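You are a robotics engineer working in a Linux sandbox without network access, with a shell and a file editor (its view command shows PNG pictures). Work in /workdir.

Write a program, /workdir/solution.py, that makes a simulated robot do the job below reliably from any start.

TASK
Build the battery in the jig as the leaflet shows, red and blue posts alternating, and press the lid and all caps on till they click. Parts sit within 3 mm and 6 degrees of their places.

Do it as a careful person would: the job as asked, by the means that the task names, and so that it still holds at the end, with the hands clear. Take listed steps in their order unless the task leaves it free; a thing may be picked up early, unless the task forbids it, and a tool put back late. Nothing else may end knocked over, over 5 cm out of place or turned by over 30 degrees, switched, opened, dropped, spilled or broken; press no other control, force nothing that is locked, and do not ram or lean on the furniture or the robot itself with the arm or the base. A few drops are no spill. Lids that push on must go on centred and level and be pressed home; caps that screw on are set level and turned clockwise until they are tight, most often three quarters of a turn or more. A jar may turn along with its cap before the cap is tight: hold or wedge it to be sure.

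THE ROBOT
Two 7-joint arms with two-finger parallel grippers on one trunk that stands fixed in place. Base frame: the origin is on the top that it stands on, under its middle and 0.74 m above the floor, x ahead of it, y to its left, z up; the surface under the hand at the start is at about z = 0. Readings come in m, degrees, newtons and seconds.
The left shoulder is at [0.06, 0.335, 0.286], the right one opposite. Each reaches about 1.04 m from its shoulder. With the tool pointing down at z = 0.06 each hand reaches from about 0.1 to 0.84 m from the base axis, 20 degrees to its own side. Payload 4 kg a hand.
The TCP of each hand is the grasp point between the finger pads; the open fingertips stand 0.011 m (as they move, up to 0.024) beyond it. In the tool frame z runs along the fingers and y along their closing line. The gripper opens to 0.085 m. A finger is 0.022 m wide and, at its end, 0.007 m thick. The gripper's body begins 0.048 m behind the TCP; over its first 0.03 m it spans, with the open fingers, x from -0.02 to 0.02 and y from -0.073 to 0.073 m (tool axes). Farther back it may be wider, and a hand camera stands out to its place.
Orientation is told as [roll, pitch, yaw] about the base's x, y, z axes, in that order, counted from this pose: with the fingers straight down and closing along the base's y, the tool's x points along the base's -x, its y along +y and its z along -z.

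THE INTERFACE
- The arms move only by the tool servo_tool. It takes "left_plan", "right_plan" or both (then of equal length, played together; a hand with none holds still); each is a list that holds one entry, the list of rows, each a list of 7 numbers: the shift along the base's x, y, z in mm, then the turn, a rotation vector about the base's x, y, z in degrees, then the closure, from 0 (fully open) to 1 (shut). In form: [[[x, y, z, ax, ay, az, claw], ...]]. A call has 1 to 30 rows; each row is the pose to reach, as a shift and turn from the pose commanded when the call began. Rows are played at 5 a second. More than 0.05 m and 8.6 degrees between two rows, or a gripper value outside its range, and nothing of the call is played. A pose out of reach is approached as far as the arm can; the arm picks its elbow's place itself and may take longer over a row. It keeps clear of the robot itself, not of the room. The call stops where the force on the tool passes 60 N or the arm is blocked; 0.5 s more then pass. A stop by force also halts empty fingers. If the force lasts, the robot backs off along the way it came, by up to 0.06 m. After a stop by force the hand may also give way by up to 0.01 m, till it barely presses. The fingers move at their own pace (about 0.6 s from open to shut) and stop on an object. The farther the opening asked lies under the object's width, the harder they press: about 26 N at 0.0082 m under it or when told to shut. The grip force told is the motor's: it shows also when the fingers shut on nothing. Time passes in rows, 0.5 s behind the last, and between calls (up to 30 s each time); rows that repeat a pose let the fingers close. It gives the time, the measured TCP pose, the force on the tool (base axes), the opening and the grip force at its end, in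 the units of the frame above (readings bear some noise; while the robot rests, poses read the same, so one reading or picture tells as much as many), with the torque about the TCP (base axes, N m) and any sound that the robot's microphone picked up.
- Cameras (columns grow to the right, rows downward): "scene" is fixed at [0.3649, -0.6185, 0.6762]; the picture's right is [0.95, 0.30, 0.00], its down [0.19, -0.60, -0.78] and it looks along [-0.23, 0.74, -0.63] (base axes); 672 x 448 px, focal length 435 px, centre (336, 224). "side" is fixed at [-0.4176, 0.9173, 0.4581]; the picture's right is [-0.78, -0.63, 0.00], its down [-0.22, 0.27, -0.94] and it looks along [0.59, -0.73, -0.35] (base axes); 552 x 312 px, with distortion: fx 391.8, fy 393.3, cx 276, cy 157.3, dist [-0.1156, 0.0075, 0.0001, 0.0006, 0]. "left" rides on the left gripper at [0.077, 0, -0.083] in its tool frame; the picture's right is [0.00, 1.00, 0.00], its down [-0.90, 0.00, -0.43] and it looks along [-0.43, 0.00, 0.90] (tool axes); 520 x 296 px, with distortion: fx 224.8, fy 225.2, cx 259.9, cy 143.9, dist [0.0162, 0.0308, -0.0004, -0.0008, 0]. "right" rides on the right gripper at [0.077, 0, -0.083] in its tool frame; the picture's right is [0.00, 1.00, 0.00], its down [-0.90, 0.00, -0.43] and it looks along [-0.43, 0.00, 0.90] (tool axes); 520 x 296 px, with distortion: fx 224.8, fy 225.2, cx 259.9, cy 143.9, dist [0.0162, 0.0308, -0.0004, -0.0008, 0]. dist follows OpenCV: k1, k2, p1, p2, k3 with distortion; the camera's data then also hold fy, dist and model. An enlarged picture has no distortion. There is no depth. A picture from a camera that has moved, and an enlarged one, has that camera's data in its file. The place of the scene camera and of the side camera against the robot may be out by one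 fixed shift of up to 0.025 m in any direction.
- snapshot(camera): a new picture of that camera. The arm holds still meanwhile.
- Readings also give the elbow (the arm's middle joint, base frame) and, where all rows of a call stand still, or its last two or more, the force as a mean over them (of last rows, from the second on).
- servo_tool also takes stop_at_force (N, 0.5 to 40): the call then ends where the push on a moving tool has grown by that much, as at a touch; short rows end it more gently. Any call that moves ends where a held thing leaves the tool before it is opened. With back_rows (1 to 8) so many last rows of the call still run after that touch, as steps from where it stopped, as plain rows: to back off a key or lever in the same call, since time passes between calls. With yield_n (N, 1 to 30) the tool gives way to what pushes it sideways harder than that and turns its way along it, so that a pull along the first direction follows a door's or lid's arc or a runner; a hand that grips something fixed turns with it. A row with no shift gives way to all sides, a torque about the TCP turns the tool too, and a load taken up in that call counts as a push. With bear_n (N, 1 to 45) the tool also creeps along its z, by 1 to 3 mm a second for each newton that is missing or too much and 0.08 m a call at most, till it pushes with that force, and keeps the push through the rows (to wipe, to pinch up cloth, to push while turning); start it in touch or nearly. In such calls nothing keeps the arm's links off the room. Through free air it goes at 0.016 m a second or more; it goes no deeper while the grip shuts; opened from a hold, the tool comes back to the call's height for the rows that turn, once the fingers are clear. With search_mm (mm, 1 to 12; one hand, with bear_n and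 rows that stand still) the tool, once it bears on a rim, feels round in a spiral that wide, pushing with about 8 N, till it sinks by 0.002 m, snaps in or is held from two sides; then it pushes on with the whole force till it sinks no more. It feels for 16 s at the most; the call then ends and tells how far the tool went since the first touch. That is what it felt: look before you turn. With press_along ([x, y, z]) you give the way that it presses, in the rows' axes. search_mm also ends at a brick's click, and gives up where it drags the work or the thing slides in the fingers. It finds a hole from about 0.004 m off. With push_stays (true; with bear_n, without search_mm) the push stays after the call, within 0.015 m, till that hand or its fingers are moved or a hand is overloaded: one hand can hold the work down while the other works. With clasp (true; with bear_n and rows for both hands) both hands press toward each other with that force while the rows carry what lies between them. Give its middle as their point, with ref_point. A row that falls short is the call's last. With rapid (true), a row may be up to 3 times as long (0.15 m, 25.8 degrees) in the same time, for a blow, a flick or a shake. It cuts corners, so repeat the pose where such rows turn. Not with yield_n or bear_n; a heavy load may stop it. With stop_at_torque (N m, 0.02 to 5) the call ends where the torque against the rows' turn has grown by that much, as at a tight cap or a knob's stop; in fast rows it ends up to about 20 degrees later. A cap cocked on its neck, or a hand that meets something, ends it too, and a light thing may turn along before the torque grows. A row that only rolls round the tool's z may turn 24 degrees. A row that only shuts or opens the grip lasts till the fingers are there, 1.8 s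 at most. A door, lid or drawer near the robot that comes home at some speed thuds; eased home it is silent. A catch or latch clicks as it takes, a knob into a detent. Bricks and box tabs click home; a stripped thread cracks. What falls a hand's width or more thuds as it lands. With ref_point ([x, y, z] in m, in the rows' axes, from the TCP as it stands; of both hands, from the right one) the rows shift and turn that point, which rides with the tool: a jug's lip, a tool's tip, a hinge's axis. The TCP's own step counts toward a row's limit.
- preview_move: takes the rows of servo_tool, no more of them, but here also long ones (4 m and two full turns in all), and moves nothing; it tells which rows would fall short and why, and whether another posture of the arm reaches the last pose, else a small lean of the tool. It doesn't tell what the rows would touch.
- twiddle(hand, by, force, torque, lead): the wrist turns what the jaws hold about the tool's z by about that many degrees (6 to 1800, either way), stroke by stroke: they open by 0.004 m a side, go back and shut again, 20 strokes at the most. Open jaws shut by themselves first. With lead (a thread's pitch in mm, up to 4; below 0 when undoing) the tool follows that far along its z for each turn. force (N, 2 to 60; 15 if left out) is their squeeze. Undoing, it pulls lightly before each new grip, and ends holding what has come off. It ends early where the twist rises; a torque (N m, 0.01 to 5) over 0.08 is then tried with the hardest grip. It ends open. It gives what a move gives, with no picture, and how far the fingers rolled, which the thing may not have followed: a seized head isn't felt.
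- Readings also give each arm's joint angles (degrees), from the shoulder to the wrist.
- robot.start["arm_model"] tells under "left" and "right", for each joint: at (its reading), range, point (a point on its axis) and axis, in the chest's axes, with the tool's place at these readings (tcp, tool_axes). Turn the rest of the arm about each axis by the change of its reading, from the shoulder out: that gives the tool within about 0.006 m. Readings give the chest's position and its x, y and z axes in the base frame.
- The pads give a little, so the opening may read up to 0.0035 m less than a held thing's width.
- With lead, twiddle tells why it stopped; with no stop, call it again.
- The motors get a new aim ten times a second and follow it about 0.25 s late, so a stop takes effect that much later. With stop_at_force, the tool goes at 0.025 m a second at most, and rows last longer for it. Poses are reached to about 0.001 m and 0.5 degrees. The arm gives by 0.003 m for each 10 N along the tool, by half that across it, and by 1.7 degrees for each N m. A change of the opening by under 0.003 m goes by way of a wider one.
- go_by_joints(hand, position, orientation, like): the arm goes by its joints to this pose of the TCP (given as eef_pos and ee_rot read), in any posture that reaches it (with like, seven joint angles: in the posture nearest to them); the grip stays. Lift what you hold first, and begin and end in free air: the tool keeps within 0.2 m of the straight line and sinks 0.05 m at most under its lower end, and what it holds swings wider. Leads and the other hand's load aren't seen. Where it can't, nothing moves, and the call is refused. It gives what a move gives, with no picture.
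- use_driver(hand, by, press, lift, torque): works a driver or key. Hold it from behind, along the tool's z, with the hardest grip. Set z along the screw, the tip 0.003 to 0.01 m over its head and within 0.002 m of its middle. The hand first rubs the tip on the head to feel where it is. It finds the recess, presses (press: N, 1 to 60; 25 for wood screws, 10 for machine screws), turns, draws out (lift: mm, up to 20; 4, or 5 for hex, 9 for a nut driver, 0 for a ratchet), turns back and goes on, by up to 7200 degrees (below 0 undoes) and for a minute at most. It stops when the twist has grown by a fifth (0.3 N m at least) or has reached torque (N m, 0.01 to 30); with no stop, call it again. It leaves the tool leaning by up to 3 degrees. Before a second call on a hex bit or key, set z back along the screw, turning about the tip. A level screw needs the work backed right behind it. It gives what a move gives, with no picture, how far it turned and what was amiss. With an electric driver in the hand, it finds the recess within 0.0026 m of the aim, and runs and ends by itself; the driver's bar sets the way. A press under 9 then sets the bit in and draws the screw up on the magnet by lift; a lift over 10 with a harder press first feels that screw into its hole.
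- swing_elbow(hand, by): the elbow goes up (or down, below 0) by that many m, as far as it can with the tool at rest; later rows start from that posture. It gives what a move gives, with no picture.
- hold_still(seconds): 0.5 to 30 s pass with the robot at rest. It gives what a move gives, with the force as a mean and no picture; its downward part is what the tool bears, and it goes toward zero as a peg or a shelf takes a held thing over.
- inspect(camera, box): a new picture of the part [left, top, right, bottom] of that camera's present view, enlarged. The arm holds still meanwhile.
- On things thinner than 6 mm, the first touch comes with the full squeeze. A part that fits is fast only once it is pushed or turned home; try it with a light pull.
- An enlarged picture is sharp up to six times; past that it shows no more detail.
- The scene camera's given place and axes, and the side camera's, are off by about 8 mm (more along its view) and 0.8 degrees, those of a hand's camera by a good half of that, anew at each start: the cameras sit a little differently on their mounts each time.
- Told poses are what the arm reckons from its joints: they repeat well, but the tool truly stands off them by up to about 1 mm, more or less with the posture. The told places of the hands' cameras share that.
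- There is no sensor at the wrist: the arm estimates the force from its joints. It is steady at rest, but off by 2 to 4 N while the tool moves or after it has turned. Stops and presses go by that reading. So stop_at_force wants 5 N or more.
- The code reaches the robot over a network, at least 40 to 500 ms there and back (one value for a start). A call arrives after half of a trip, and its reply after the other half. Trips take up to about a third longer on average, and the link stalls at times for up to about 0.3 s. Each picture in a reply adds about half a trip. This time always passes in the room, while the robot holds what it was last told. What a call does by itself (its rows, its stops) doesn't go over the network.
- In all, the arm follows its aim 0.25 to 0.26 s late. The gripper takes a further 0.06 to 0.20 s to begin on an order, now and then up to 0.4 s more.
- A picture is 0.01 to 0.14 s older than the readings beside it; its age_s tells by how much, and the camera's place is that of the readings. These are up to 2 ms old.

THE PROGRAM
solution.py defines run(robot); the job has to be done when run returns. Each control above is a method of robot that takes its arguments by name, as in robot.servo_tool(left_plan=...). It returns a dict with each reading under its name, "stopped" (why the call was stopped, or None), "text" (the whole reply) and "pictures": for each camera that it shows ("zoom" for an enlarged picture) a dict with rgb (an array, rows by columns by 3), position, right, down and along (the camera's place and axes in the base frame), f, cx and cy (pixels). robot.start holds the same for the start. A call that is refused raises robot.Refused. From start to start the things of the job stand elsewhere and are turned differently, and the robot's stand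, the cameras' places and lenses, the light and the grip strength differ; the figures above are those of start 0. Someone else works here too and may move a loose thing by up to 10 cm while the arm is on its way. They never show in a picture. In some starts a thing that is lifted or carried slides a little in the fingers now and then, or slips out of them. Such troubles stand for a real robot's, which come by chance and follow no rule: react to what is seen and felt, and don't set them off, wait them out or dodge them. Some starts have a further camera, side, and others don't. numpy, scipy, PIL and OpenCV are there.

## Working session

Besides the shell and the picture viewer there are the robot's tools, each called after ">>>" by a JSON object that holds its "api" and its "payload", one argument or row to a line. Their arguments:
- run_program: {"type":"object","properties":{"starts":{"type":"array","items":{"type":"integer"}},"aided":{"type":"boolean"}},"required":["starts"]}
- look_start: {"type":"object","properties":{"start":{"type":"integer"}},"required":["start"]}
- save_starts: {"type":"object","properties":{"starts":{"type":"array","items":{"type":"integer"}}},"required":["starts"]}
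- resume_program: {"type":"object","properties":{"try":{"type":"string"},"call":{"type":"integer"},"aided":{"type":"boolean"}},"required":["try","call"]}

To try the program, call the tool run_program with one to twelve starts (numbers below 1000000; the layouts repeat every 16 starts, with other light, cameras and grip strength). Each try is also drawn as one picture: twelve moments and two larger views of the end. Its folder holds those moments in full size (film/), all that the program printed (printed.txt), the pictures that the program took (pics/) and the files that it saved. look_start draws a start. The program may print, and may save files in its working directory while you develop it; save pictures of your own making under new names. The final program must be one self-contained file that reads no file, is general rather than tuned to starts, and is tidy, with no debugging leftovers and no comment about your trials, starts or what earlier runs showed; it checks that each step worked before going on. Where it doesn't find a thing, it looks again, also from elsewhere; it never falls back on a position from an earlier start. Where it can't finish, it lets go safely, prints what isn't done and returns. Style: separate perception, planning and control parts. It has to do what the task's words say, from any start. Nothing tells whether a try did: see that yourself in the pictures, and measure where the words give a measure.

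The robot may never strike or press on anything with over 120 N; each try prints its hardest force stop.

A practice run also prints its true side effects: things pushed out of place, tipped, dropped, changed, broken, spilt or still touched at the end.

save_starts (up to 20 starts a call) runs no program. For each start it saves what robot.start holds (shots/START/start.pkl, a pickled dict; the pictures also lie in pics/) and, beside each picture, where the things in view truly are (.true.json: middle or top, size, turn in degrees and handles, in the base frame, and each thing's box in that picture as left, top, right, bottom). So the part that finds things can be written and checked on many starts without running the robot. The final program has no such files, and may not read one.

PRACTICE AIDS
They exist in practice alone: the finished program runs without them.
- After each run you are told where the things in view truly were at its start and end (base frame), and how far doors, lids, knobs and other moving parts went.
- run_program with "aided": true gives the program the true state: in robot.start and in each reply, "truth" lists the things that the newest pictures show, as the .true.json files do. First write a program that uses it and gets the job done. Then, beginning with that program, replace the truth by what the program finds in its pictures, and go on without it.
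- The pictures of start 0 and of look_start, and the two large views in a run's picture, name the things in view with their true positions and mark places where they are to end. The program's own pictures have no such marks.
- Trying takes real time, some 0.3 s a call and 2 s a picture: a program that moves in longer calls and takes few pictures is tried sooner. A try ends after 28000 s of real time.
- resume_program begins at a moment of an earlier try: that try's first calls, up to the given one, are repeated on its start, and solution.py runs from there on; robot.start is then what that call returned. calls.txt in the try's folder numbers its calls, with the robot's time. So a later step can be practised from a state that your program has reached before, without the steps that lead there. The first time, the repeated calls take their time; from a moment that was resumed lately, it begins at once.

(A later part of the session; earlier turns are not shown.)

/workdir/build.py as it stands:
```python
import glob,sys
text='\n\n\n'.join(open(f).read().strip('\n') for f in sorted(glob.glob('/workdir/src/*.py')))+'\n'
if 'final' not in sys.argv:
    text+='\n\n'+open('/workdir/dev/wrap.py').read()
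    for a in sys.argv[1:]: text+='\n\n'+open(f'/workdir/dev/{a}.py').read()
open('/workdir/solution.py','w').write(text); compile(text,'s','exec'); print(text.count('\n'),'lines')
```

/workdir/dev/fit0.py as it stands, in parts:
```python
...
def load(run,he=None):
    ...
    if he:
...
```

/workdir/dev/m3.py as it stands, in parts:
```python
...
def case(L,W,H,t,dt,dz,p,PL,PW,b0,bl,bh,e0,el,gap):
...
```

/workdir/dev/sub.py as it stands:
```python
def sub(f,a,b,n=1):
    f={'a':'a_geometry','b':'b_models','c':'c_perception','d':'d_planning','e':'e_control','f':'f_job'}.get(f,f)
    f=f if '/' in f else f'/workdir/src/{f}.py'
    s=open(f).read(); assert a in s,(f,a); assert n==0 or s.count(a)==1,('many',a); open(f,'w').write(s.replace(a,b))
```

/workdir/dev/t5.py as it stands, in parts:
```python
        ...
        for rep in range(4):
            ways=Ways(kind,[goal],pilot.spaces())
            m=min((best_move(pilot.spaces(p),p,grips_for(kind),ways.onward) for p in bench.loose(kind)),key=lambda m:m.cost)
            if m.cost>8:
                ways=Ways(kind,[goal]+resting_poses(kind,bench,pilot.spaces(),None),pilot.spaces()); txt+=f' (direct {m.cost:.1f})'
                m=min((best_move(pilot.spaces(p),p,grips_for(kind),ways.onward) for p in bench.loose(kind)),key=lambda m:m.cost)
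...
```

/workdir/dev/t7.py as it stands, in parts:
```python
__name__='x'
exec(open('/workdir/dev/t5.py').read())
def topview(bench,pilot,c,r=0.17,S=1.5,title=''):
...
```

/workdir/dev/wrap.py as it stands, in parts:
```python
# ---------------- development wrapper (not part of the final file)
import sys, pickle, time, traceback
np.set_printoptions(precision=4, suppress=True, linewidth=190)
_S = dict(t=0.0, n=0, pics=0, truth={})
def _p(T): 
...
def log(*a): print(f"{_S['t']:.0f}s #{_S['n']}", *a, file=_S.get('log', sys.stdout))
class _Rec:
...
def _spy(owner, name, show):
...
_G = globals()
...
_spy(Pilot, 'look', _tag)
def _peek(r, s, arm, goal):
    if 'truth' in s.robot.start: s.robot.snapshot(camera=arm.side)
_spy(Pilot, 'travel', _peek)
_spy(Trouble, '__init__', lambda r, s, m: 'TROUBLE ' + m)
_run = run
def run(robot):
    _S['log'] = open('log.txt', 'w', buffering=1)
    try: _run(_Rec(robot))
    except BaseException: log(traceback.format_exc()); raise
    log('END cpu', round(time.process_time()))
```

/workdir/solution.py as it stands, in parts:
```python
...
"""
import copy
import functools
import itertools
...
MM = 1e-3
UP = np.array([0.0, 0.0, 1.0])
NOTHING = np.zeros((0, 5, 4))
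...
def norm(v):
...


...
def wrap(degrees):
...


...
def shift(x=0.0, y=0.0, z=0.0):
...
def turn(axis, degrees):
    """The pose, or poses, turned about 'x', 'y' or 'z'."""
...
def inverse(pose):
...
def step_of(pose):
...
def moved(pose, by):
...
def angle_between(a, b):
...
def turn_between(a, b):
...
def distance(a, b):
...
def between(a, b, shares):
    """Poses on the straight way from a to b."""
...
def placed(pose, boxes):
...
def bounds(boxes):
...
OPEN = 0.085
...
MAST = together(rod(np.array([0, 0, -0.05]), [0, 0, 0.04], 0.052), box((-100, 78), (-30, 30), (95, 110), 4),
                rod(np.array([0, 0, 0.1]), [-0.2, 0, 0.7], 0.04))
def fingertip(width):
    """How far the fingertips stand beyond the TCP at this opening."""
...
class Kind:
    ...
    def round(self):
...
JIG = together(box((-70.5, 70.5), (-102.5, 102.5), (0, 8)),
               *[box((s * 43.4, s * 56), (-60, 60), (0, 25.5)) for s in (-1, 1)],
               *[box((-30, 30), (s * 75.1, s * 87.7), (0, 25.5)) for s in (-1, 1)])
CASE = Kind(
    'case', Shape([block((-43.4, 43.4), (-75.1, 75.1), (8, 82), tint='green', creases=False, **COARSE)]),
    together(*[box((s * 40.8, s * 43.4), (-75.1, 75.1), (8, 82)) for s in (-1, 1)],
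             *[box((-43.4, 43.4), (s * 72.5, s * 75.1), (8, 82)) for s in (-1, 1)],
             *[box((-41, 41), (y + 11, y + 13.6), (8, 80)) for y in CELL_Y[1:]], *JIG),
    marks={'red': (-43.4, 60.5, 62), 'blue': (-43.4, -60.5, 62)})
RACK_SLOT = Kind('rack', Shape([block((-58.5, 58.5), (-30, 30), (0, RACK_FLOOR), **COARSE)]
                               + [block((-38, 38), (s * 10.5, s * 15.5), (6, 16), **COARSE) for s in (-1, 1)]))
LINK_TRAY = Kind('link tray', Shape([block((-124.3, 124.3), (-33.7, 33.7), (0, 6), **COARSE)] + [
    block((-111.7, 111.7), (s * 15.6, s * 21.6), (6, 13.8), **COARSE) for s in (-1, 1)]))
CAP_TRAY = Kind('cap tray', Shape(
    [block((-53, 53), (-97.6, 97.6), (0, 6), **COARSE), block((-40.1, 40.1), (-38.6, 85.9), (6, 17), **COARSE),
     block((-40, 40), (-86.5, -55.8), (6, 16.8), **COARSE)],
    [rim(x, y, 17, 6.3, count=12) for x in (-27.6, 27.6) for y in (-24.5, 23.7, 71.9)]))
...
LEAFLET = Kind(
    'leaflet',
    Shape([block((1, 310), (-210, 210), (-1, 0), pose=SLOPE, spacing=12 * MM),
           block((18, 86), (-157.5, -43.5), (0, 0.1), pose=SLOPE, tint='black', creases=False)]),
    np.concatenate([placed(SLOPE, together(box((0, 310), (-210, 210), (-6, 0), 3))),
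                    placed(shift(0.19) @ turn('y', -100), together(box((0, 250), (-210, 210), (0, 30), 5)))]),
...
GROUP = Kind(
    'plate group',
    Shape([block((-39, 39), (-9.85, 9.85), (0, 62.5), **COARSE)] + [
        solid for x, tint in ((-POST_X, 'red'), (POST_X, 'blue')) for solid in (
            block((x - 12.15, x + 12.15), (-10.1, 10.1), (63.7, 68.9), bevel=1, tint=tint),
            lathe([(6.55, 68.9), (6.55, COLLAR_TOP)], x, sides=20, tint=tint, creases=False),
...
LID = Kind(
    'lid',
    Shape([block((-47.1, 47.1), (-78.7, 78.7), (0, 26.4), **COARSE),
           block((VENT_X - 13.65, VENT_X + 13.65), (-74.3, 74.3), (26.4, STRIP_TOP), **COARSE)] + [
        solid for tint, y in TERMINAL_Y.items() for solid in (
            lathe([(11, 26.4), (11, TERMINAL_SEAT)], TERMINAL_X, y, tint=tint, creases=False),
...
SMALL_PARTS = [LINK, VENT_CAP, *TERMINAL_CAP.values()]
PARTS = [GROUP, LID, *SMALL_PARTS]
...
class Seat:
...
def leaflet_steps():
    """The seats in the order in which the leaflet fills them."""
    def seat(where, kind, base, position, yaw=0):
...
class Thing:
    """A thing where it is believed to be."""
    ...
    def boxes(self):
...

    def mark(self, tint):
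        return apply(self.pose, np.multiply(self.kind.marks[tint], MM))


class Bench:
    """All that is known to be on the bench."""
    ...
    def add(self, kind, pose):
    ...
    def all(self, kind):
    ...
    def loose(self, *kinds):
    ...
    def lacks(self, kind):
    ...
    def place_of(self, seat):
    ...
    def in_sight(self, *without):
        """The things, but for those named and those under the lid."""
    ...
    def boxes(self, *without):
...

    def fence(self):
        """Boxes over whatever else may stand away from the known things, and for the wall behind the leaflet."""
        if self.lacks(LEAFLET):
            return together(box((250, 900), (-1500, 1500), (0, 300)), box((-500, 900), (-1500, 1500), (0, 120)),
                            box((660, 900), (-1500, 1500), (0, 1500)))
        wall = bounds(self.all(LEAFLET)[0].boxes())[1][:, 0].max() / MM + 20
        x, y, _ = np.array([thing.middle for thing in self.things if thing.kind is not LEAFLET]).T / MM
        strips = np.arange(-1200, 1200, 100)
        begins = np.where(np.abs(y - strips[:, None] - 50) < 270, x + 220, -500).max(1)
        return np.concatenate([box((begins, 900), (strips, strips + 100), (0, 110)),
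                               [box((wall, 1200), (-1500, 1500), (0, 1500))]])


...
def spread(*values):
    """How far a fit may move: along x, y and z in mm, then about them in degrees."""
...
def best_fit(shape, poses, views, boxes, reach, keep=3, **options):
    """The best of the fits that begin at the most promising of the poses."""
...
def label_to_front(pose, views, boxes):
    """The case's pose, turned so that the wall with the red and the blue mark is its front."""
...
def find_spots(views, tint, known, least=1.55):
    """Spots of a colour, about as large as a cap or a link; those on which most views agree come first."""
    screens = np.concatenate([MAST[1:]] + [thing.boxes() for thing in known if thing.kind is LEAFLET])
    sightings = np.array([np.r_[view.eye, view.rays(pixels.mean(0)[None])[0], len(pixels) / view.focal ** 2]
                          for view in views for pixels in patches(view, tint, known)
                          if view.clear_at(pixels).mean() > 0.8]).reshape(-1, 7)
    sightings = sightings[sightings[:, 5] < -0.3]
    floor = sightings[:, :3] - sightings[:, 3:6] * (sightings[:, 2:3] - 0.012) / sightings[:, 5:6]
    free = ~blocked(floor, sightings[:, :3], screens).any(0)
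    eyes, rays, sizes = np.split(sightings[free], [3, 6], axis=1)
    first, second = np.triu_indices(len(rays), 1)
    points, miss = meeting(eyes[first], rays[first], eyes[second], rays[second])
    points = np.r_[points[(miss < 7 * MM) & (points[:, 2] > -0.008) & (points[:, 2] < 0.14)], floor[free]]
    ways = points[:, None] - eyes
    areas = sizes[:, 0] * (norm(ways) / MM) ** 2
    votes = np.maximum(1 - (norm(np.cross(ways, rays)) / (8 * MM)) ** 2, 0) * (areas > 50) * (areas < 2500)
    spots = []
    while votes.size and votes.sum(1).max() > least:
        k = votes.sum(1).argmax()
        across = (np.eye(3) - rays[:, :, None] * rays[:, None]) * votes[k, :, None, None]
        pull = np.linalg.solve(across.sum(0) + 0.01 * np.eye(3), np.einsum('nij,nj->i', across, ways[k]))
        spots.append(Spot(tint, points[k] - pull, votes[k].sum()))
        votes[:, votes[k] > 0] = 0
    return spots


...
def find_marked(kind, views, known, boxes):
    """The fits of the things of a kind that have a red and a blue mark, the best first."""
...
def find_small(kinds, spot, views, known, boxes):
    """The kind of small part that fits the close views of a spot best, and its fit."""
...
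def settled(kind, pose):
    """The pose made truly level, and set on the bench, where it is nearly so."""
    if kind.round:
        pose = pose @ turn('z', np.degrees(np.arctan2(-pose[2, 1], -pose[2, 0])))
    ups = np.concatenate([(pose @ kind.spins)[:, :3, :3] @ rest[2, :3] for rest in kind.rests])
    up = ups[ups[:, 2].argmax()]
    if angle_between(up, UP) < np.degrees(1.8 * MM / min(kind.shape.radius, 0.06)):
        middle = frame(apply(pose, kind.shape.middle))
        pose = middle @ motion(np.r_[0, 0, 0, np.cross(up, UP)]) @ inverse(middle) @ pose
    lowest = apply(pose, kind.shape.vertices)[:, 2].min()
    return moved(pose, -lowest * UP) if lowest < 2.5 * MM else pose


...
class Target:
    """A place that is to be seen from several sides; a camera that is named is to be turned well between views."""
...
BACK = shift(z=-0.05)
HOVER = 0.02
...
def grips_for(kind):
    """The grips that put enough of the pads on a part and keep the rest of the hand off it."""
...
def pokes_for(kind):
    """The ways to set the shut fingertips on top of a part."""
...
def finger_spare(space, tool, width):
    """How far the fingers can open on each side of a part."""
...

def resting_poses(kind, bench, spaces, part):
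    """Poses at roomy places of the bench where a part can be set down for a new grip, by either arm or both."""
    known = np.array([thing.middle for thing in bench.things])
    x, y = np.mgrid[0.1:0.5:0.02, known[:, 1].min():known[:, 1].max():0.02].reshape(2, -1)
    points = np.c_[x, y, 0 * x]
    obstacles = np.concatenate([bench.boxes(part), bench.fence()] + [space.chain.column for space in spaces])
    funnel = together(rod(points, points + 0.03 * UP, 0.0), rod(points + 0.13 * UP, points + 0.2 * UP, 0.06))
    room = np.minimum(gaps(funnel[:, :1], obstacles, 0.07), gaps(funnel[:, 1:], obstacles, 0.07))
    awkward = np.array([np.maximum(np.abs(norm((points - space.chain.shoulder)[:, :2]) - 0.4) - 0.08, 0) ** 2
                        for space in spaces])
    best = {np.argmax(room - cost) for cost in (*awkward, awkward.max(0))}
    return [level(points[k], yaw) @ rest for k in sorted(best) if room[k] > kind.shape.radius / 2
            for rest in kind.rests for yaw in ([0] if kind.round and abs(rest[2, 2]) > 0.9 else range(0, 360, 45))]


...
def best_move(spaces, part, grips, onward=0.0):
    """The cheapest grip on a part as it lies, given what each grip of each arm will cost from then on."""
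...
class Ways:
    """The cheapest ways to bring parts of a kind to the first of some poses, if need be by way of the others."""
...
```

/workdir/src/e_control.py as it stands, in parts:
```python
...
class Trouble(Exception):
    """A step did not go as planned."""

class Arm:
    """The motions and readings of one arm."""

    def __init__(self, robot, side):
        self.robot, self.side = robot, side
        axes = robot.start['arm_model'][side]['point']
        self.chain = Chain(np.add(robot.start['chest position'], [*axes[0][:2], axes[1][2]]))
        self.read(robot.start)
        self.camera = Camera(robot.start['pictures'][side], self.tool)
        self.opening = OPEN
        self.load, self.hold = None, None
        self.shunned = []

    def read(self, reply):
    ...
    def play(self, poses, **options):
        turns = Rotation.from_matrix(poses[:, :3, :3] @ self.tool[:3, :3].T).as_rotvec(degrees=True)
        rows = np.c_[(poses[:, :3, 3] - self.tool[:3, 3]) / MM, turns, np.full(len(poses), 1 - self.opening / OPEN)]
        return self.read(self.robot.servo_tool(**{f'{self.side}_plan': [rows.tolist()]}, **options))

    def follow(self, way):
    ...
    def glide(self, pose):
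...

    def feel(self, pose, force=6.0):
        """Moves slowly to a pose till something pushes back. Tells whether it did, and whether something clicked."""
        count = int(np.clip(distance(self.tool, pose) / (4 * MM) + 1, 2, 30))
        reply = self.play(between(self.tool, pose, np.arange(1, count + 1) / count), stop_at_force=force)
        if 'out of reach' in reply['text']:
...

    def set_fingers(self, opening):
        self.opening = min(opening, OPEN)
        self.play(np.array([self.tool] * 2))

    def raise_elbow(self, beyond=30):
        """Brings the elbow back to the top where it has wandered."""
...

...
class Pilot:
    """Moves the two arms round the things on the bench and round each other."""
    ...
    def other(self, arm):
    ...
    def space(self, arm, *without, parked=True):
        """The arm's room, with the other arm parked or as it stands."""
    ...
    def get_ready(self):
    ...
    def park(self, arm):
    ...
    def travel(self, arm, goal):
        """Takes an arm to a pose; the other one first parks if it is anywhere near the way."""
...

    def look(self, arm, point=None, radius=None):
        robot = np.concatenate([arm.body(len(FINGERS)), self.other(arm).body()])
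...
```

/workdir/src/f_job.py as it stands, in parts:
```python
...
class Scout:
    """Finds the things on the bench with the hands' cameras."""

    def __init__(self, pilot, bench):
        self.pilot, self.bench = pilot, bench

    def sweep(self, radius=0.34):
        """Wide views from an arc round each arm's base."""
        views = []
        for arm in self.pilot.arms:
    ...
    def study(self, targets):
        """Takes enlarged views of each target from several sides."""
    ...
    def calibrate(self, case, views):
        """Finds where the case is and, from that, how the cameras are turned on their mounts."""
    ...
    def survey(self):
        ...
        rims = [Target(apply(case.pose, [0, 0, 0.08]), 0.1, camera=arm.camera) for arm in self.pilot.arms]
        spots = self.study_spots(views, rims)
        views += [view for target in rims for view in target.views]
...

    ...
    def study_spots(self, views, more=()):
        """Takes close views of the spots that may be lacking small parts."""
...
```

```bash
cd /workdir && python3 - <<'EOF'
exec(open('dev/sub.py').read())
sub('a',"import copy\n","import contextlib\nimport copy\n")
sub('b','''    def mark(self, tint):''','''    def offset(self, place):
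        """How far it is from a place: sideways, upwards and in turn."""
        own = inverse(place) @ self.pose
        turned = angle_between(own[:3, 2], UP) if self.kind.round else turn_between(own, self.kind.spins).min()
        return norm(own[:2, 3]), own[2, 3], turned

    def mark(self, tint):''')
sub('c',"""    if kind.round:
        pose = pose @ turn""","""    if kind.round and abs(pose[2, 2]) < 0.99:
        pose = pose @ turn""")
sub('c',"MAST[1:]","MAST[2:]")
sub('e','''class Arm:''','''class Lost(Trouble):
    """A part is not where it was believed to be."""

    def __init__(self, part, how):
        super().__init__(f'a {part.kind.name} {how}')
        self.part = part


class Arm:''')
sub('e',"""        return self.read(self.robot.servo_tool(**{f'{self.side}_plan': [rows.tolist()]}, **options))
""","""        reply = self.read(self.robot.servo_tool(**{f'{self.side}_plan': [rows.tolist()]}, **options))
        self.clicks += any(sound in str(reply.get('heard')) for sound in ('snap', 'click'))
        if self.load:
            self.load.pose = self.tool @ self.hold
            if self.width < 3 * MM:
                part, self.load = self.load, None
                raise Lost(part, 'has slipped out of the fingers')
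        return reply
""")
sub('e',"np.full(len(poses), 1 - self.opening / OPEN)]","np.full(len(poses), closure)]")
sub('e',"        rows = np.c_[","        closure = max(1 - self.opening / OPEN, 0)\n        rows = np.c_[")
sub('e',"self.opening = min(opening, OPEN)","self.opening = opening")
sub('e',"        self.shunned = []\n","        self.shunned, self.clicks = [], 0\n")
s=open('src/e_control.py').read()
a=s.index("    def feel("); b=s.index("    def set_fingers")
s=s[:a]+'''    def feel(self, *poses, force=6.0, then_down=0.0):
        """Moves slowly through some poses, and on downwards more slowly still. Tells whether a touch ended that."""
        rows = []
        for a, b in zip((self.tool, *poses), poses):
            count = min(int(distance(a, b) / (5 * MM) + turn_between(a, b) / 4) + 1, 16 // len(poses))
            rows += list(between(a, b, np.arange(1, count + 1) / count))
        last = rows[-1] if rows else self.tool
        rows += [moved(last, -down * UP) for down in np.linspace(0, then_down, int(then_down / (1.6 * MM)) + 2)[1:]]
        reply = self.play(np.array(rows), stop_at_force=force)
        if 'out of reach' in reply['text']:
            raise Trouble(f'the {self.side} arm cannot reach that far')
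        return bool(reply['stopped'])

    def feel_round(self, force):
        """Bears down and feels round for the hole or the post."""
        self.play(np.array([self.tool] * 3), bear_n=force, search_mm=4, press_along=[0, 0, -1])

'''+s[b:]
s=s.replace('''    def look(self, arm,''','''    @contextlib.contextmanager
    def visit(self, arm, tool, start):
        """Takes an arm to the start of its work at a tool pose. On trouble it draws back there and shuns that pose."""
        arrived = False
        try:
            self.travel(arm, start)
            arrived = True
            yield
        except Trouble as trouble:
            if not isinstance(trouble, Lost):
                arm.shunned.append(tool)
            if arrived and distance(arm.tool, start) > 5 * MM:
                arm.glide(start)
            raise

    def look(self, arm,''')
open('src/e_control.py','w').write(s)

s=open('src/f_job.py').read()
s=s.replace("""        self.pilot, self.bench = pilot, bench

    def sweep""","""        self.pilot, self.bench = pilot, bench
        self.last_seen = []

    def sweep""")
a=s.index("        spots = self.study_spots(views, rims)")
s=s[:a]+'''        spots = self.new_spots(views, [])
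        targets = [Target(spot.point, self.CLOSE) for spot in spots]
        self.study(targets + rims)
        views += [view for target in rims for view in target.views]
        self.calibrate(case, views)
        case.pose = label_to_front(case.pose, views, MAST)
        self.add_small(spots, targets)
        self.collect(views, spots)

    def add_marked(self, views):
        bench = self.bench
        for kind in filter(bench.lacks, (LEAFLET, GROUP, LID)):
            for found in find_marked(kind, views, bench.in_sight(), bench.boxes()):
                if bench.lacks(kind):
                    bench.add(kind, settled(kind, found.pose))

    def new_spots(self, views, examined):
        """The likeliest spots for the lacking small parts."""
        bench, spots = self.bench, []
        for tint in ('yellow', 'red', 'blue'):
            if lacking := sum(kind.count - len(bench.all(kind)) for kind in SMALL_PARTS if tint in kind.marks):
                rated = [(spot.votes - 5 * away, spot) for spot in find_spots(views, tint, bench.in_sight(), 0.9)
                         if (away := min(norm(thing.middle - spot.point) for thing in bench.things)) < 0.5
                         and all(other.tint != tint or norm(other.point - spot.point) > 0.012 for other in examined)]
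                spots += [spot for _, spot in sorted(rated, key=lambda pair: -pair[0])[:lacking]]
        return spots

    def add_small(self, spots, targets):
        bench = self.bench
        for spot, target in zip(spots, targets):
            kinds = [kind for kind in SMALL_PARTS if spot.tint in kind.marks]
            kind, found = find_small(kinds, spot, target.views, bench.in_sight(), bench.boxes())
            if found.support > 0.6 and bench.lacks(kind):
                bench.add(kind, settled(kind, found.pose))

    def collect(self, views, examined=()):
        """Adds the lacking parts that show in some wide views."""
        self.add_marked(views)
        for _ in range(3):
            spots = self.new_spots(views, examined)
            targets = [Target(spot.point, self.CLOSE) for spot in spots]
            self.study(targets)
            self.add_small(spots, targets)
            examined = [*examined, *spots]

    def forget(self, part):
        self.bench.things.remove(part)
        self.last_seen.append(part.middle)

    def search(self, kind):
        """Looks round the places where parts were lost, and all over the bench while none of this kind is known."""
        while self.last_seen:
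            point = self.last_seen.pop()
            low, high = bounds(self.bench.boxes())
            under = ((low < point) & (high > point))[:, :2].all(1) & (high[:, 2] < 0.14)
            target = Target(np.r_[point[:2], high[under, 2].max(initial=0)], 0.15)
            self.study([target])
            self.collect(target.views)
        for radius in (0.42, 0.28, 0.5):
            if not self.bench.loose(kind):
                self.collect(self.sweep(radius))
        if not self.bench.loose(kind):
            raise Hopeless(f'no {kind.name} is to be seen')

    def refit(self, arm, thing, poses, freedom, about=None):
        """Fits a thing anew in one picture from where the hand is. Tells whether it shows near one of the poses."""
        shape = thing.kind.shape
        view = self.pilot.look(arm, thing.middle, shape.radius + 0.012)
        found = best_fit(shape, poses, [view], self.bench.screens(thing), 5 * MM, freedom=freedom, about=about)
        if found.support > 0.6:
            thing.pose = found.pose
        return found.support > 0.6

    def check(self, arm, part, *other_poses):
        """Makes sure that a part lies before the hand as believed."""
        if not self.refit(arm, part, [part.pose, *other_poses], spread(6, 6, 0.3, 3, 3, 10)):
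            raise Lost(part, 'is not where it was')
        part.pose = settled(part.kind, part.pose)

    def check_hold(self, arm):
        """Finds how the part lies in the fingers; it may have slid or turned between them."""
        part, pinch = arm.load, arm.tool @ shift(z=fingertip(arm.width) - 4 * MM)
        freedom = spread(2, 1, 2, 1.5, 8, 1.5)
        if not self.refit(arm, part, [part.pose], freedom, pinch):
            x, z, turned = np.mgrid[-8:9:4, -8:9:4, -30:31:10].reshape(3, -1)
            slid = pinch @ shift(x * MM, 0, z * MM) @ turn('y', turned) @ inverse(pinch) @ part.pose
            if not self.refit(arm, part, slid, freedom, pinch):
                return False
        arm.hold = inverse(arm.tool) @ part.pose
        return True

    def check_base(self, arm, base):
        """Tells the motion by which the case or the lid seems off its believed pose, as this arm now stands."""
        seen = copy.copy(base)
        self.refit(arm, base, [base.pose], spread(3, 3, 0.5, 0.05, 0.05, 2))
        seen.pose, base.pose = base.pose, seen.pose
        return seen.pose @ inverse(base.pose)


class Hopeless(Exception):
    """The job cannot be carried on."""


class Fitter:
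    """Brings the parts to their seats."""

    STEPS = 24
    EASY, AWKWARD = 8.0, 16.0

    def __init__(self, pilot, scout, bench):
        self.pilot, self.scout, self.bench = pilot, scout, bench
        self.detours = None

    def fill(self, seat):
        self.detours = None
        for _ in range(self.STEPS):
            try:
                if self.advance(seat):
                    return
            except (Trouble, self.pilot.robot.Refused) as trouble:
                print(f'{seat.name}: {trouble}')
                self.detours = None
                if isinstance(trouble, Lost):
                    self.scout.forget(trouble.part)
        raise Hopeless(f'the {seat.name} does not go in')

    def advance(self, seat):
        """Takes the next step towards filling a seat, by how things now stand. Tells whether it is filled."""
        kind, place = seat.kind, self.bench.place_of(seat)
        for arm in self.pilot.arms:
            if arm.load:
                return self.deliver(arm, seat)
        self.scout.search(kind)
        part = min(self.bench.loose(kind), key=lambda part: distance(part.pose, place))
        sideways, height, turned = part.offset(place)
        if sideways > 2.8 * MM or turned > 8 or height > (kind.rise - 4 * MM if kind.press else 2.8 * MM):
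            return self.fetch(seat)
        if kind.press and not part.clicked:
            return self.press(part, place)
        part.fitted = True
        return True

    def ways(self, seat, detours):
        """The ways straight to a seat, or also those by a new grip on the bench."""
        kind, place, spaces = seat.kind, self.bench.place_of(seat), self.pilot.spaces()
        if not detours:
            return Ways(kind, [place], spaces)
        self.detours = self.detours or Ways(kind, [place, *resting_poses(kind, self.bench, spaces)], spaces)
        return self.detours

    def fetch(self, seat):
        """Picks up the part that is easiest to bring to a seat."""
        for detours, step, good in ((False, 15, self.EASY), (True, 15, self.AWKWARD), (True, 5, np.inf)):
            ways, grips = self.ways(seat, detours), grips_for(seat.kind, step)
            move = min((best_move(self.pilot.spaces(part), part, grips, ways.onward)
                        for part in self.bench.loose(seat.kind)), key=lambda move: move.cost)
            if move.cost < good:
                return self.take(self.pilot.arms[move.arm], move.part, move.tool, move.width)
        raise Hopeless(f'no hand gets at a {seat.kind.name}')

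    def take(self, arm, part, tool, width):
        grip = inverse(part.pose) @ tool
        arm.opening = wide = width + 2 * finger_spare(self.pilot.space(arm, part), tool, width)
        with self.pilot.visit(arm, tool, tool @ BACK):
            self.scout.check(arm, part)
            planned, tool = tool, part.pose @ grip
            if distance(planned, tool) > 6 * MM or turn_between(planned, tool) > 8:
                return
            arm.feel(tool @ shift(z=-0.025), tool)
            if distance(arm.tool, tool) > 2.5 * MM:
                raise Trouble('the fingers met something on their way to the part')
            arm.set_fingers(0.0)
            if abs(arm.width - width) > 3.5 * MM:
                arm.set_fingers(wide)
                raise Trouble('the fingers did not close on the part as planned')
            arm.load, arm.hold = part, inverse(arm.tool) @ part.pose
            if arm.feel(moved(tool, (part.kind.rise + HOVER) * UP), force=20.0):
                arm.let_go(wide)
                raise Trouble('the part does not come up')

    def deliver(self, arm, seat):
        """Takes the held part to its seat, or to the bench for a new grip."""
        for detours, good in ((False, self.EASY), (True, np.inf)):
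            cost, k, tool = self.ways(seat, detours).place(self.pilot.space(arm), arm.hold, arm.width)
            if cost < good:
                return self.put(arm, tool, None if k else self.bench.all(seat.base)[0])
        raise Hopeless(f'the {seat.kind.name} cannot be set down as it is held')

    def put(self, arm, tool, base):
        part, kind, goal = arm.load, arm.load.kind, tool @ arm.hold
        with self.pilot.visit(arm, tool, moved(tool, (kind.rise + HOVER) * UP)):
            if not self.scout.check_hold(arm) and base:
                raise Trouble('the part does not show in the fingers as it should')
            if base:
                goal = self.scout.check_base(arm, base) @ goal
            planned, tool = tool, goal @ inverse(arm.hold)
            if distance(planned, tool) > 6 * MM or turn_between(planned, tool) > 6:
                return
            clicks = arm.clicks
            self.lower(arm, tool, base)
            if base and kind.press:
                arm.feel(force=kind.press, then_down=0.02)
            part.clicked = arm.clicks > clicks
            spare = finger_spare(self.pilot.space(arm), arm.tool, arm.width)
            arm.let_go(arm.width + 2 * np.clip(spare, 2.5 * MM, 4.5 * MM))
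        arm.glide(arm.tool @ BACK)
        self.scout.check(arm, part, goal)

    def lower(self, arm, tool, base):
        """Lowers the held part till it bears, and makes sure that it has entered its seat."""
        rise = arm.load.kind.rise
        if not arm.feel(moved(tool, (rise + HOVER / 2) * UP), moved(tool, rise * UP)):
            arm.feel(moved(tool, (rise - 2 * MM) * UP), moved(tool, 3 * MM * UP), then_down=0.012)
        if base and arm.tool[2, 3] - tool[2, 3] > 8 * MM:
            arm.feel_round(10.0)
        if arm.tool[2, 3] - tool[2, 3] > 8 * MM:
            raise Trouble('the part came down on something')

    def press(self, part, place):
        """Presses a part home with the shut fingertips."""
        move = best_move(self.pilot.spaces(part), part, pokes_for(part.kind))
        if move.cost == np.inf:
            raise Hopeless(f'no hand can press the {part.kind.name}')
        arm = self.pilot.arms[move.arm]
        arm.opening, clicks = 0.0, arm.clicks
        with self.pilot.visit(arm, move.tool, move.tool @ BACK):
            arm.feel(move.tool, force=part.kind.press + 8, then_down=0.02)
            part.pose = moved(part.pose, (arm.tool[2, 3] - move.tool[2, 3] + MM) * UP)
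            part.clicked = arm.clicks > clicks
        arm.glide(move.tool @ BACK)
        self.scout.check(arm, part, place)


def run(robot):
    bench = Bench()
    pilot = Pilot(robot, bench)
    scout = Scout(pilot, bench)
    fitter = Fitter(pilot, scout, bench)
    to_do = leaflet_steps()
    try:
        pilot.get_ready()
        scout.survey()
        while to_do:
            fitter.fill(to_do[0])
            to_do.pop(0)
    except (Hopeless, Trouble, robot.Refused) as reason:
        print(f'Stopped: {reason}. Not done: {", ".join(seat.name for seat in to_do)}.')
    for arm in pilot.arms:
        pilot.park(arm)
'''
s=s.replace('''    """Finds the things on the bench with the hands' cameras."""
''','''    """Finds the things on the bench with the hands' cameras."""

    CLOSE = 0.035
''')
open('src/f_job.py','w').write(s)
sub('e',"""    def raise_elbow(""","""    def let_go(self, opening):
        self.load = None
        self.set_fingers(opening)

    def raise_elbow(""")
sub('b',"""    def fence(self):""",'''    def screens(self, thing):
        """The boxes that may hide a thing."""
        return np.concatenate([self.boxes(thing), placed(thing.pose, JIG) if thing.kind is CASE else NOTHING])

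    def fence(self):''')
sub('d',"def resting_poses(kind, bench, spaces, part):","def resting_poses(kind, bench, spaces):")
sub('d',"np.concatenate([bench.boxes(part), bench.fence()] + [space.chain.column for space in spaces])","np.concatenate([spaces[0].obstacles, spaces[0].chain.column])")
sub('dev/t5.py',"pilot.spaces(),None)","pilot.spaces())")

# dev wrapper: state checkpoints for resume, truth comparison
s=open('dev/wrap.py').read()
a=s.index("def _peek("); 
s=s[:a]+'''_spy(Trouble, '__init__', lambda r, s, m: 'TROUBLE ' + m)
def _truth(s, arm, thing):
    if 'truth' not in s.pilot.robot.start or thing.kind is CASE: return ''
    T = s.pilot.robot.snapshot(camera=arm.side).get('truth') or []
    T = [t for t in T if t['name'].split()[-1] == thing.kind.name.split()[-1]]
    if not T: return ' no truth'
    t = min(T, key=lambda t: norm(t['centre'] - thing.middle))
    return f" err {((thing.middle - t['centre']) * 1e3).round(1)} true tilt {t['tilt']} yaw {t['yaw']}"
_refit = Scout.refit
def _refit2(s, arm, thing, poses, *a):
    old = thing.pose; r = _refit(s, arm, thing, poses, *a); d = step_of(inverse(arm.tool) @ thing.pose @ inverse(old) @ arm.tool)
    log('  refit', 'held' if thing is arm.load else '', thing.kind.name, f"sup {_S['sup']:.2f}", _p(thing.pose), 'moved', ((thing.pose - old)[:3, 3] * 1e3).round(1), np.degrees(d[3:]).round(1), _truth(s, arm, thing))
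    _S['fits'].append((_S['view'], thing.kind.name, old, thing.pose, s.bench.screens(thing))); pickle.dump(_S['fits'], open('fits.pkl', 'wb'))
    return r
Scout.refit = _refit2; _S['fits'] = []
_spy(Pilot, 'look', lambda v, *a: _S.update(view=v.n))
_spy(_G, 'best_fit', lambda r, *a, **k: _S.update(sup=r.support))
def _before(owner, name, show):
    old = getattr(owner, name)
    def new(*a, **k):
        m = show(*a, **k)
        if m: log(name, m)
        return old(*a, **k)
    setattr(owner, name, new)
_before(Fitter, 'take', lambda s, arm, part, tool, w: f'{arm.side} {part.kind.name} {_p(part.pose)} w {w*1e3:.0f} lean {angle_between(tool[:3,2],-UP):.0f} in tool {((inverse(tool) @ part.pose)[:3,3]*1e3).round(1)}')
_before(Fitter, 'put', lambda s, arm, tool, base: f'{arm.side} {"seat" if base else "bench"} {_p(tool @ arm.hold)} lean {angle_between(tool[:3,2],-UP):.0f}')
_spy(Fitter, 'lower', lambda r, s, arm, tool, base: f'off {((arm.tool - tool)[:3, 3] * 1e3).round(1)}')
_spy(Arm, 'set_fingers', lambda r, arm, o: f'{o*1e3:.1f} -> {arm.width*1e3:.1f} F {arm.force}')
def _save(s, seat):
    st = dict(things=[(t.kind.name, t.pose, t.clicked, t.fitted) for t in s.bench.things], seat=seat.name, seen=s.scout.last_seen,
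              arms=[(vars(a.camera), a.chain.shoulder, a.opening, s.bench.things.index(a.load) if a.load else None, a.hold, a.shunned) for a in s.pilot.arms], tools=[a.tool for a in s.pilot.arms], n=_S['n'])
    with open('states.pkl', 'ab') as f: pickle.dump(st, f)
    return seat.name
_before(Fitter, 'advance', _save)
_spy(Fitter, 'fill', lambda r, s, seat: 'DONE ' + seat.name)
def _resume(robot):
    """when resumed at a checkpoint of an earlier try, take over its state"""
    import glob
    pos = np.array([robot.start[s + '_eef_pos'] for s in ('left', 'right')]); best = None
    for fn in sorted(glob.glob('/workdir/runs/*/states.pkl')):
        with open(fn, 'rb') as f:
            while True:
                try: st = pickle.load(f)
                except Exception: break
                e = np.abs(pos - [t[:3, 3] for t in st['tools']]).max()
                if fn.split('_start')[-1].split('/')[0].split('_')[0] == os.getcwd().split('_start')[-1].split('_')[0] and (best is None or e < best[0] - 1e-5): best = (e, st, fn)
    e, st, fn = best; _S['n'] = st['n']; log('resumed', fn, e)
    first = pickle.load(open(fn.replace('states', 'rec'), 'rb'))[2]
    for k in ('arm_model',): robot.start.setdefault(k, first[k])
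    robot.start['pictures'] = {s: dict(rgb=np.zeros((9, 9, 3)), position=[0, 0, 0], right=[1, 0, 0], down=[0, 1, 0], along=[0, 0, 1], f=1, cx=1, cy=1) for s in ('left', 'right')}
    kinds = {k.name: k for k in [CASE, RACK_SLOT, LINK_TRAY, CAP_TRAY, LEAFLET] + PARTS}
    def survey(s):
        s.bench.things[:] = [Thing(kinds[n], *r) for n, *r in st['things']]; s.last_seen = st['seen']
        for a, (cam, sh, a.opening, k, a.hold, a.shunned) in zip(s.pilot.arms, st['arms']):
            vars(a.camera).update(cam); a.load = None if k is None else s.bench.things[k]
        log('calibrate', str([(a.camera.mount * 1e3).round(2) for a in s.pilot.arms]))
    Scout.survey = survey; Pilot.get_ready = lambda s: None
    steps = leaflet_steps(); _G['leaflet_steps'] = lambda: steps[[s.name for s in steps].index(st['seat']):]
_run = run
def run(robot):
    _S['log'] = open('log.txt', 'w', buffering=1)
    try:
        if robot.start.get('time', 1) > 0: _resume(robot)
        _run(_Rec(robot))
    except BaseException: log(traceback.format_exc()); raise
    log('END cpu', round(time.process_time()))
'''
s=s.replace("import sys,","import os, sys,")
open('dev/wrap.py','w').write(s)
EOF
python3 build.py && python3 -m pyflakes solution.py 2>&1 | head
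```

```text
1980 lines
python3.13: No module named pyflakes
```

>>> {"api": "run_program", "payload": {
  "starts": [0,6,13,15],
  "aided": true
}}

```text
start 0: the program ran to its end; ended at 1418 s after 784 calls; force stops 0; side effects: none; picture: runs/018_start0/film.png
truly, at the start (base frame, m): plate group middle [0.17, 0.61, 0.05], turned -90.0 degrees; plate group middle [0.17, 0.562, 0.05], turned -90.0 degrees; plate group middle [0.17, 0.514, 0.05], turned -90.0 degrees; plate group middle [0.17, 0.466, 0.05], turned -90.0 degrees; plate group middle [0.17, 0.418, 0.05], turned -90.0 degrees; plate group middle [0.17, 0.37, 0.05], turned -90.0 degrees; cell link middle [0.304, 0.122, 0.005], turned 37.0 degrees; cell link middle [0.307, -0.021, 0.005], turned -125.0 degrees; cell link middle [0.047, 0.212, 0.005], turned -150.0 degrees; cell link middle [0.05, 0.097, 0.005], turned -166.0 degrees; cell link middle [0.166, 0.032, 0.017], turned 108.0 degrees; battery lid middle [0.314, -0.179, 0.02], turned -76.0 degrees; vent cap middle [0.008, 0.154, 0.011], turned 88.0 degrees; vent cap middle [0.161, -0.302, 0.011], turned 94.0 degrees; vent cap middle [-0.008, -0.127, 0.011], turned 141.0 degrees; vent cap middle [0.366, 0.043, 0.011], turned 80.0 degrees
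truly, at the end (base frame, m): plate group middle [0.201, 0.262, 0.055], turned -90.0 degrees; plate group middle [0.201, 0.213, 0.055], turned -90.0 degrees; plate group middle [0.201, 0.164, 0.055], turned -90.0 degrees; plate group middle [0.201, 0.237, 0.055], turned 90.0 degrees; plate group middle [0.201, 0.188, 0.055], turned 90.0 degrees; plate group middle [0.201, 0.139, 0.055], turned 90.0 degrees; cell link middle [0.223, 0.25, 0.091], turned 90.0 degrees; cell link middle [0.178, 0.177, 0.091], turned 90.0 degrees; cell link middle [0.223, 0.151, 0.091], turned -90.0 degrees; battery lid middle [0.201, 0.201, 0.097], turned -90.0 degrees; vent cap middle [0.207, 0.238, 0.118], turned 59.0 degrees; vent cap middle [0.207, 0.139, 0.118], turned 166.0 degrees; vent cap middle [0.207, 0.164, 0.118], turned 116.0 degrees; vent cap middle [0.207, 0.213, 0.118], turned 70.0 degrees; vent cap middle [0.207, 0.189, 0.118], turned 96.0 degrees; vent cap middle [0.207, 0.262, 0.118], turned -132.0 degrees
plate group in cell 6: the fingers did not close on the part as planned
plate group in cell 6: a plate group is not where it was
vent cap of cell 2: a vent cap is not where it was
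vent cap of cell 6: the part does not show in the fingers as it should
Stopped: the vent cap of cell 6 does not go in. Not done: vent cap of cell 6, red terminal cap, blue terminal cap.

start 6: the program ran to its end; ended at 1136 s after 721 calls; force stops 0; side effects: none; picture: runs/018_start6/film.png
truly, at the start (base frame, m): plate group middle [0.17, 0.21, 0.05], turned -90.0 degrees; plate group middle [0.17, 0.162, 0.05], turned -90.0 degrees; plate group middle [0.17, 0.114, 0.05], turned -90.0 degrees; plate group middle [0.17, 0.066, 0.05], turned -90.0 degrees; plate group middle [0.17, 0.018, 0.05], turned -90.0 degrees; plate group middle [0.17, -0.03, 0.05], turned -90.0 degrees; cell link middle [0.32, -0.31, 0.005], turned 168.0 degrees; cell link middle [0.164, -0.426, 0.005], turned 155.0 degrees; cell link middle [0.074, -0.141, 0.005], turned -59.0 degrees; cell link middle [0.317, -0.2, 0.005], turned -122.0 degrees; cell link middle [0.042, -0.246, 0.005], turned -94.0 degrees; battery lid middle [0.334, -0.56, 0.02], turned -68.0 degrees; vent cap middle [0.026, -0.171, 0.011], turned 165.0 degrees; vent cap middle [0.203, -0.631, 0.011], turned 95.0 degrees; vent cap middle [0.139, -0.684, 0.011], turned -153.0 degrees; vent cap middle [0.027, -0.627, 0.011], turned 14.0 degrees
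truly, at the end (base frame, m): plate group middle [0.2, -0.261, 0.055], turned 90.0 degrees; plate group middle [0.199, -0.213, 0.055], turned 90.0 degrees; plate group middle [0.201, -0.164, 0.055], turned 90.0 degrees; plate group middle [0.199, -0.237, 0.055], turned -90.0 degrees; plate group middle [0.2, -0.188, 0.055], turned -90.0 degrees; plate group middle [0.201, -0.139, 0.055], turned -90.0 degrees; cell link middle [0.223, -0.2, 0.091], turned 89.0 degrees; cell link middle [0.178, -0.224, 0.091], turned 90.0 degrees; cell link middle [0.223, -0.151, 0.091], turned -90.0 degrees; cell link middle [0.222, -0.249, 0.091], turned -91.0 degrees; cell link middle [0.179, -0.177, 0.091], turned -90.0 degrees; battery lid middle [0.2, -0.2, 0.097], turned -90.0 degrees; vent cap middle [0.206, -0.139, 0.118], turned -172.0 degrees; vent cap middle [0.206, -0.188, 0.118], turned -163.0 degrees; vent cap middle [0.206, -0.164, 0.118], turned 44.0 degrees; vent cap middle [0.206, -0.213, 0.118], turned 81.0 degrees
red terminal cap: a red terminal cap is not where it was
Stopped: no red terminal cap is to be seen. Not done: red terminal cap, blue terminal cap.

start 13: the program ran to its end; ended at 1008 s after 545 calls; force stops 0; side effects: none; picture: runs/018_start13/film.png
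truly, at the start (base frame, m): plate group middle [0.17, 0.31, 0.05], turned -90.0 degrees; plate group middle [0.17, 0.262, 0.05], turned -90.0 degrees; plate group middle [0.17, 0.214, 0.05], turned -90.0 degrees; plate group middle [0.17, 0.166, 0.05], turned -90.0 degrees; plate group middle [0.17, 0.118, 0.05], turned -90.0 degrees; plate group middle [0.17, 0.07, 0.05], turned -90.0 degrees; cell link middle [0.295, -0.335, 0.005], turned 68.0 degrees; cell link middle [0.078, -0.14, 0.005], turned 63.0 degrees; cell link middle [0.219, 0.019, 0.01], turned -45.0 degrees; cell link middle [0.022, -0.145, 0.005], turned -113.0 degrees; cell link middle [0.302, 0.06, 0.005], turned -51.0 degrees; battery lid middle [0.392, -0.447, 0.02], turned 19.0 degrees; vent cap middle [0.237, -0.362, 0.011], turned -156.0 degrees; vent cap middle [0.135, -0.274, 0.017], turned 97.0 degrees; vent cap middle [0.022, -0.4, 0.011], turned -32.0 degrees; vent cap middle [0.267, -0.469, 0.011], turned 129.0 degrees
truly, at the end (base frame, m): plate group middle [0.2, -0.162, 0.055], turned 90.0 degrees; plate group middle [0.2, -0.113, 0.055], turned 90.0 degrees; plate group middle [0.2, -0.088, 0.055], turned -90.0 degrees; plate group middle [0.2, -0.063, 0.055], turned 90.0 degrees; plate group middle [0.2, -0.137, 0.055], turned -90.0 degrees; plate group middle [0.201, -0.039, 0.055], turned -90.0 degrees; cell link middle [0.223, -0.101, 0.091], turned 90.0 degrees; cell link middle [0.179, -0.076, 0.091], turned 90.0 degrees; cell link middle [0.223, -0.15, 0.091], turned -90.0 degrees; battery lid middle [0.2, -0.1, 0.097], turned -90.0 degrees; vent cap middle [0.237, -0.362, 0.011], turned -156.0 degrees; vent cap middle [0.135, -0.274, 0.017], turned 97.0 degrees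; vent cap middle [0.022, -0.4, 0.011], turned -32.0 degrees; vent cap middle [0.267, -0.469, 0.011], turned 129.0 degrees; vent cap middle [0.207, -0.04, 0.118], turned 21.0 degrees; vent cap middle [0.111, -0.574, 0.011], turned -4.0 degrees
plate group in cell 3: a plate group has slipped out of the fingers
cell link 1-2: a cell link is not where it was
lid: a lid has slipped out of the fingers
Stopped: the vent cap of cell 1 does not go in. Not done: vent cap of cell 1, vent cap of cell 2, vent cap of cell 3, vent cap of cell 4, vent cap of cell 5, vent cap of cell 6, red terminal cap, blue terminal cap.

start 15: the program ran to its end; ended at 1375 s after 691 calls; force stops 0; side effects: none; picture: runs/018_start15/film.png
truly, at the start (base frame, m): plate group middle [0.17, 0.21, 0.05], turned -90.0 degrees; plate group middle [0.17, 0.162, 0.05], turned -90.0 degrees; plate group middle [0.17, 0.114, 0.05], turned -90.0 degrees; plate group middle [0.17, 0.066, 0.05], turned -90.0 degrees; plate group middle [0.17, 0.018, 0.05], turned -90.0 degrees; plate group middle [0.17, -0.03, 0.05], turned -90.0 degrees; cell link middle [0.296, -0.074, 0.005], turned -63.0 degrees; cell link middle [0.359, -0.356, 0.005], turned -142.0 degrees; cell link middle [0.317, -0.258, 0.005], turned 42.0 degrees; cell link middle [0.024, -0.185, 0.005], turned -3.0 degrees; cell link middle [0.07, -0.126, 0.005], turned -156.0 degrees; battery lid middle [0.24, -0.516, 0.02], turned 102.0 degrees; vent cap middle [0.031, -0.611, 0.011], turned -172.0 degrees; vent cap middle [0.146, -0.417, 0.014], turned 73.0 degrees; vent cap middle [0.212, -0.721, 0.011], turned 19.0 degrees; vent cap middle [0.354, -0.526, 0.011], turned -106.0 degrees
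truly, at the end (base frame, m): plate group middle [0.201, -0.212, 0.055], turned 90.0 degrees; plate group middle [0.201, -0.262, 0.055], turned 90.0 degrees; plate group middle [0.2, -0.163, 0.055], turned 90.0 degrees; plate group middle [0.201, -0.238, 0.055], turned -90.0 degrees; plate group middle [0.201, -0.189, 0.055], turned -90.0 degrees; plate group middle [0.201, -0.139, 0.055], turned -90.0 degrees; cell link middle [0.223, -0.249, 0.091], turned -90.0 degrees; cell link middle [0.178, -0.176, 0.091], turned -89.0 degrees; cell link middle [0.223, -0.15, 0.091], turned 91.0 degrees; cell link middle [0.223, -0.2, 0.091], turned 92.0 degrees; cell link middle [0.178, -0.226, 0.091], turned -90.0 degrees; battery lid middle [0.201, -0.201, 0.097], turned -90.0 degrees; vent cap middle [0.031, -0.611, 0.011], turned -172.0 degrees; vent cap middle [0.146, -0.417, 0.014], turned 73.0 degrees; vent cap middle [0.212, -0.721, 0.011], turned 19.0 degrees; vent cap middle [0.354, -0.526, 0.011], turned -106.0 degrees
plate group in cell 4: a plate group has slipped out of the fingers
plate group in cell 4: a plate group has slipped out of the fingers
cell link 3-4: the fingers did not close on the part as planned
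cell link 5-6: a cell link is not where it was
cell link 4-5: the left arm cannot reach that far
cell link 4-5: a cell link has slipped out of the fingers
cell link 4-5: a cell link is not where it was
Stopped: the lid does not go in. Not done: lid, vent cap of cell 1, vent cap of cell 2, vent cap of cell 3, vent cap of cell 4, vent cap of cell 5, vent cap of cell 6, red terminal cap, blue terminal cap.
```

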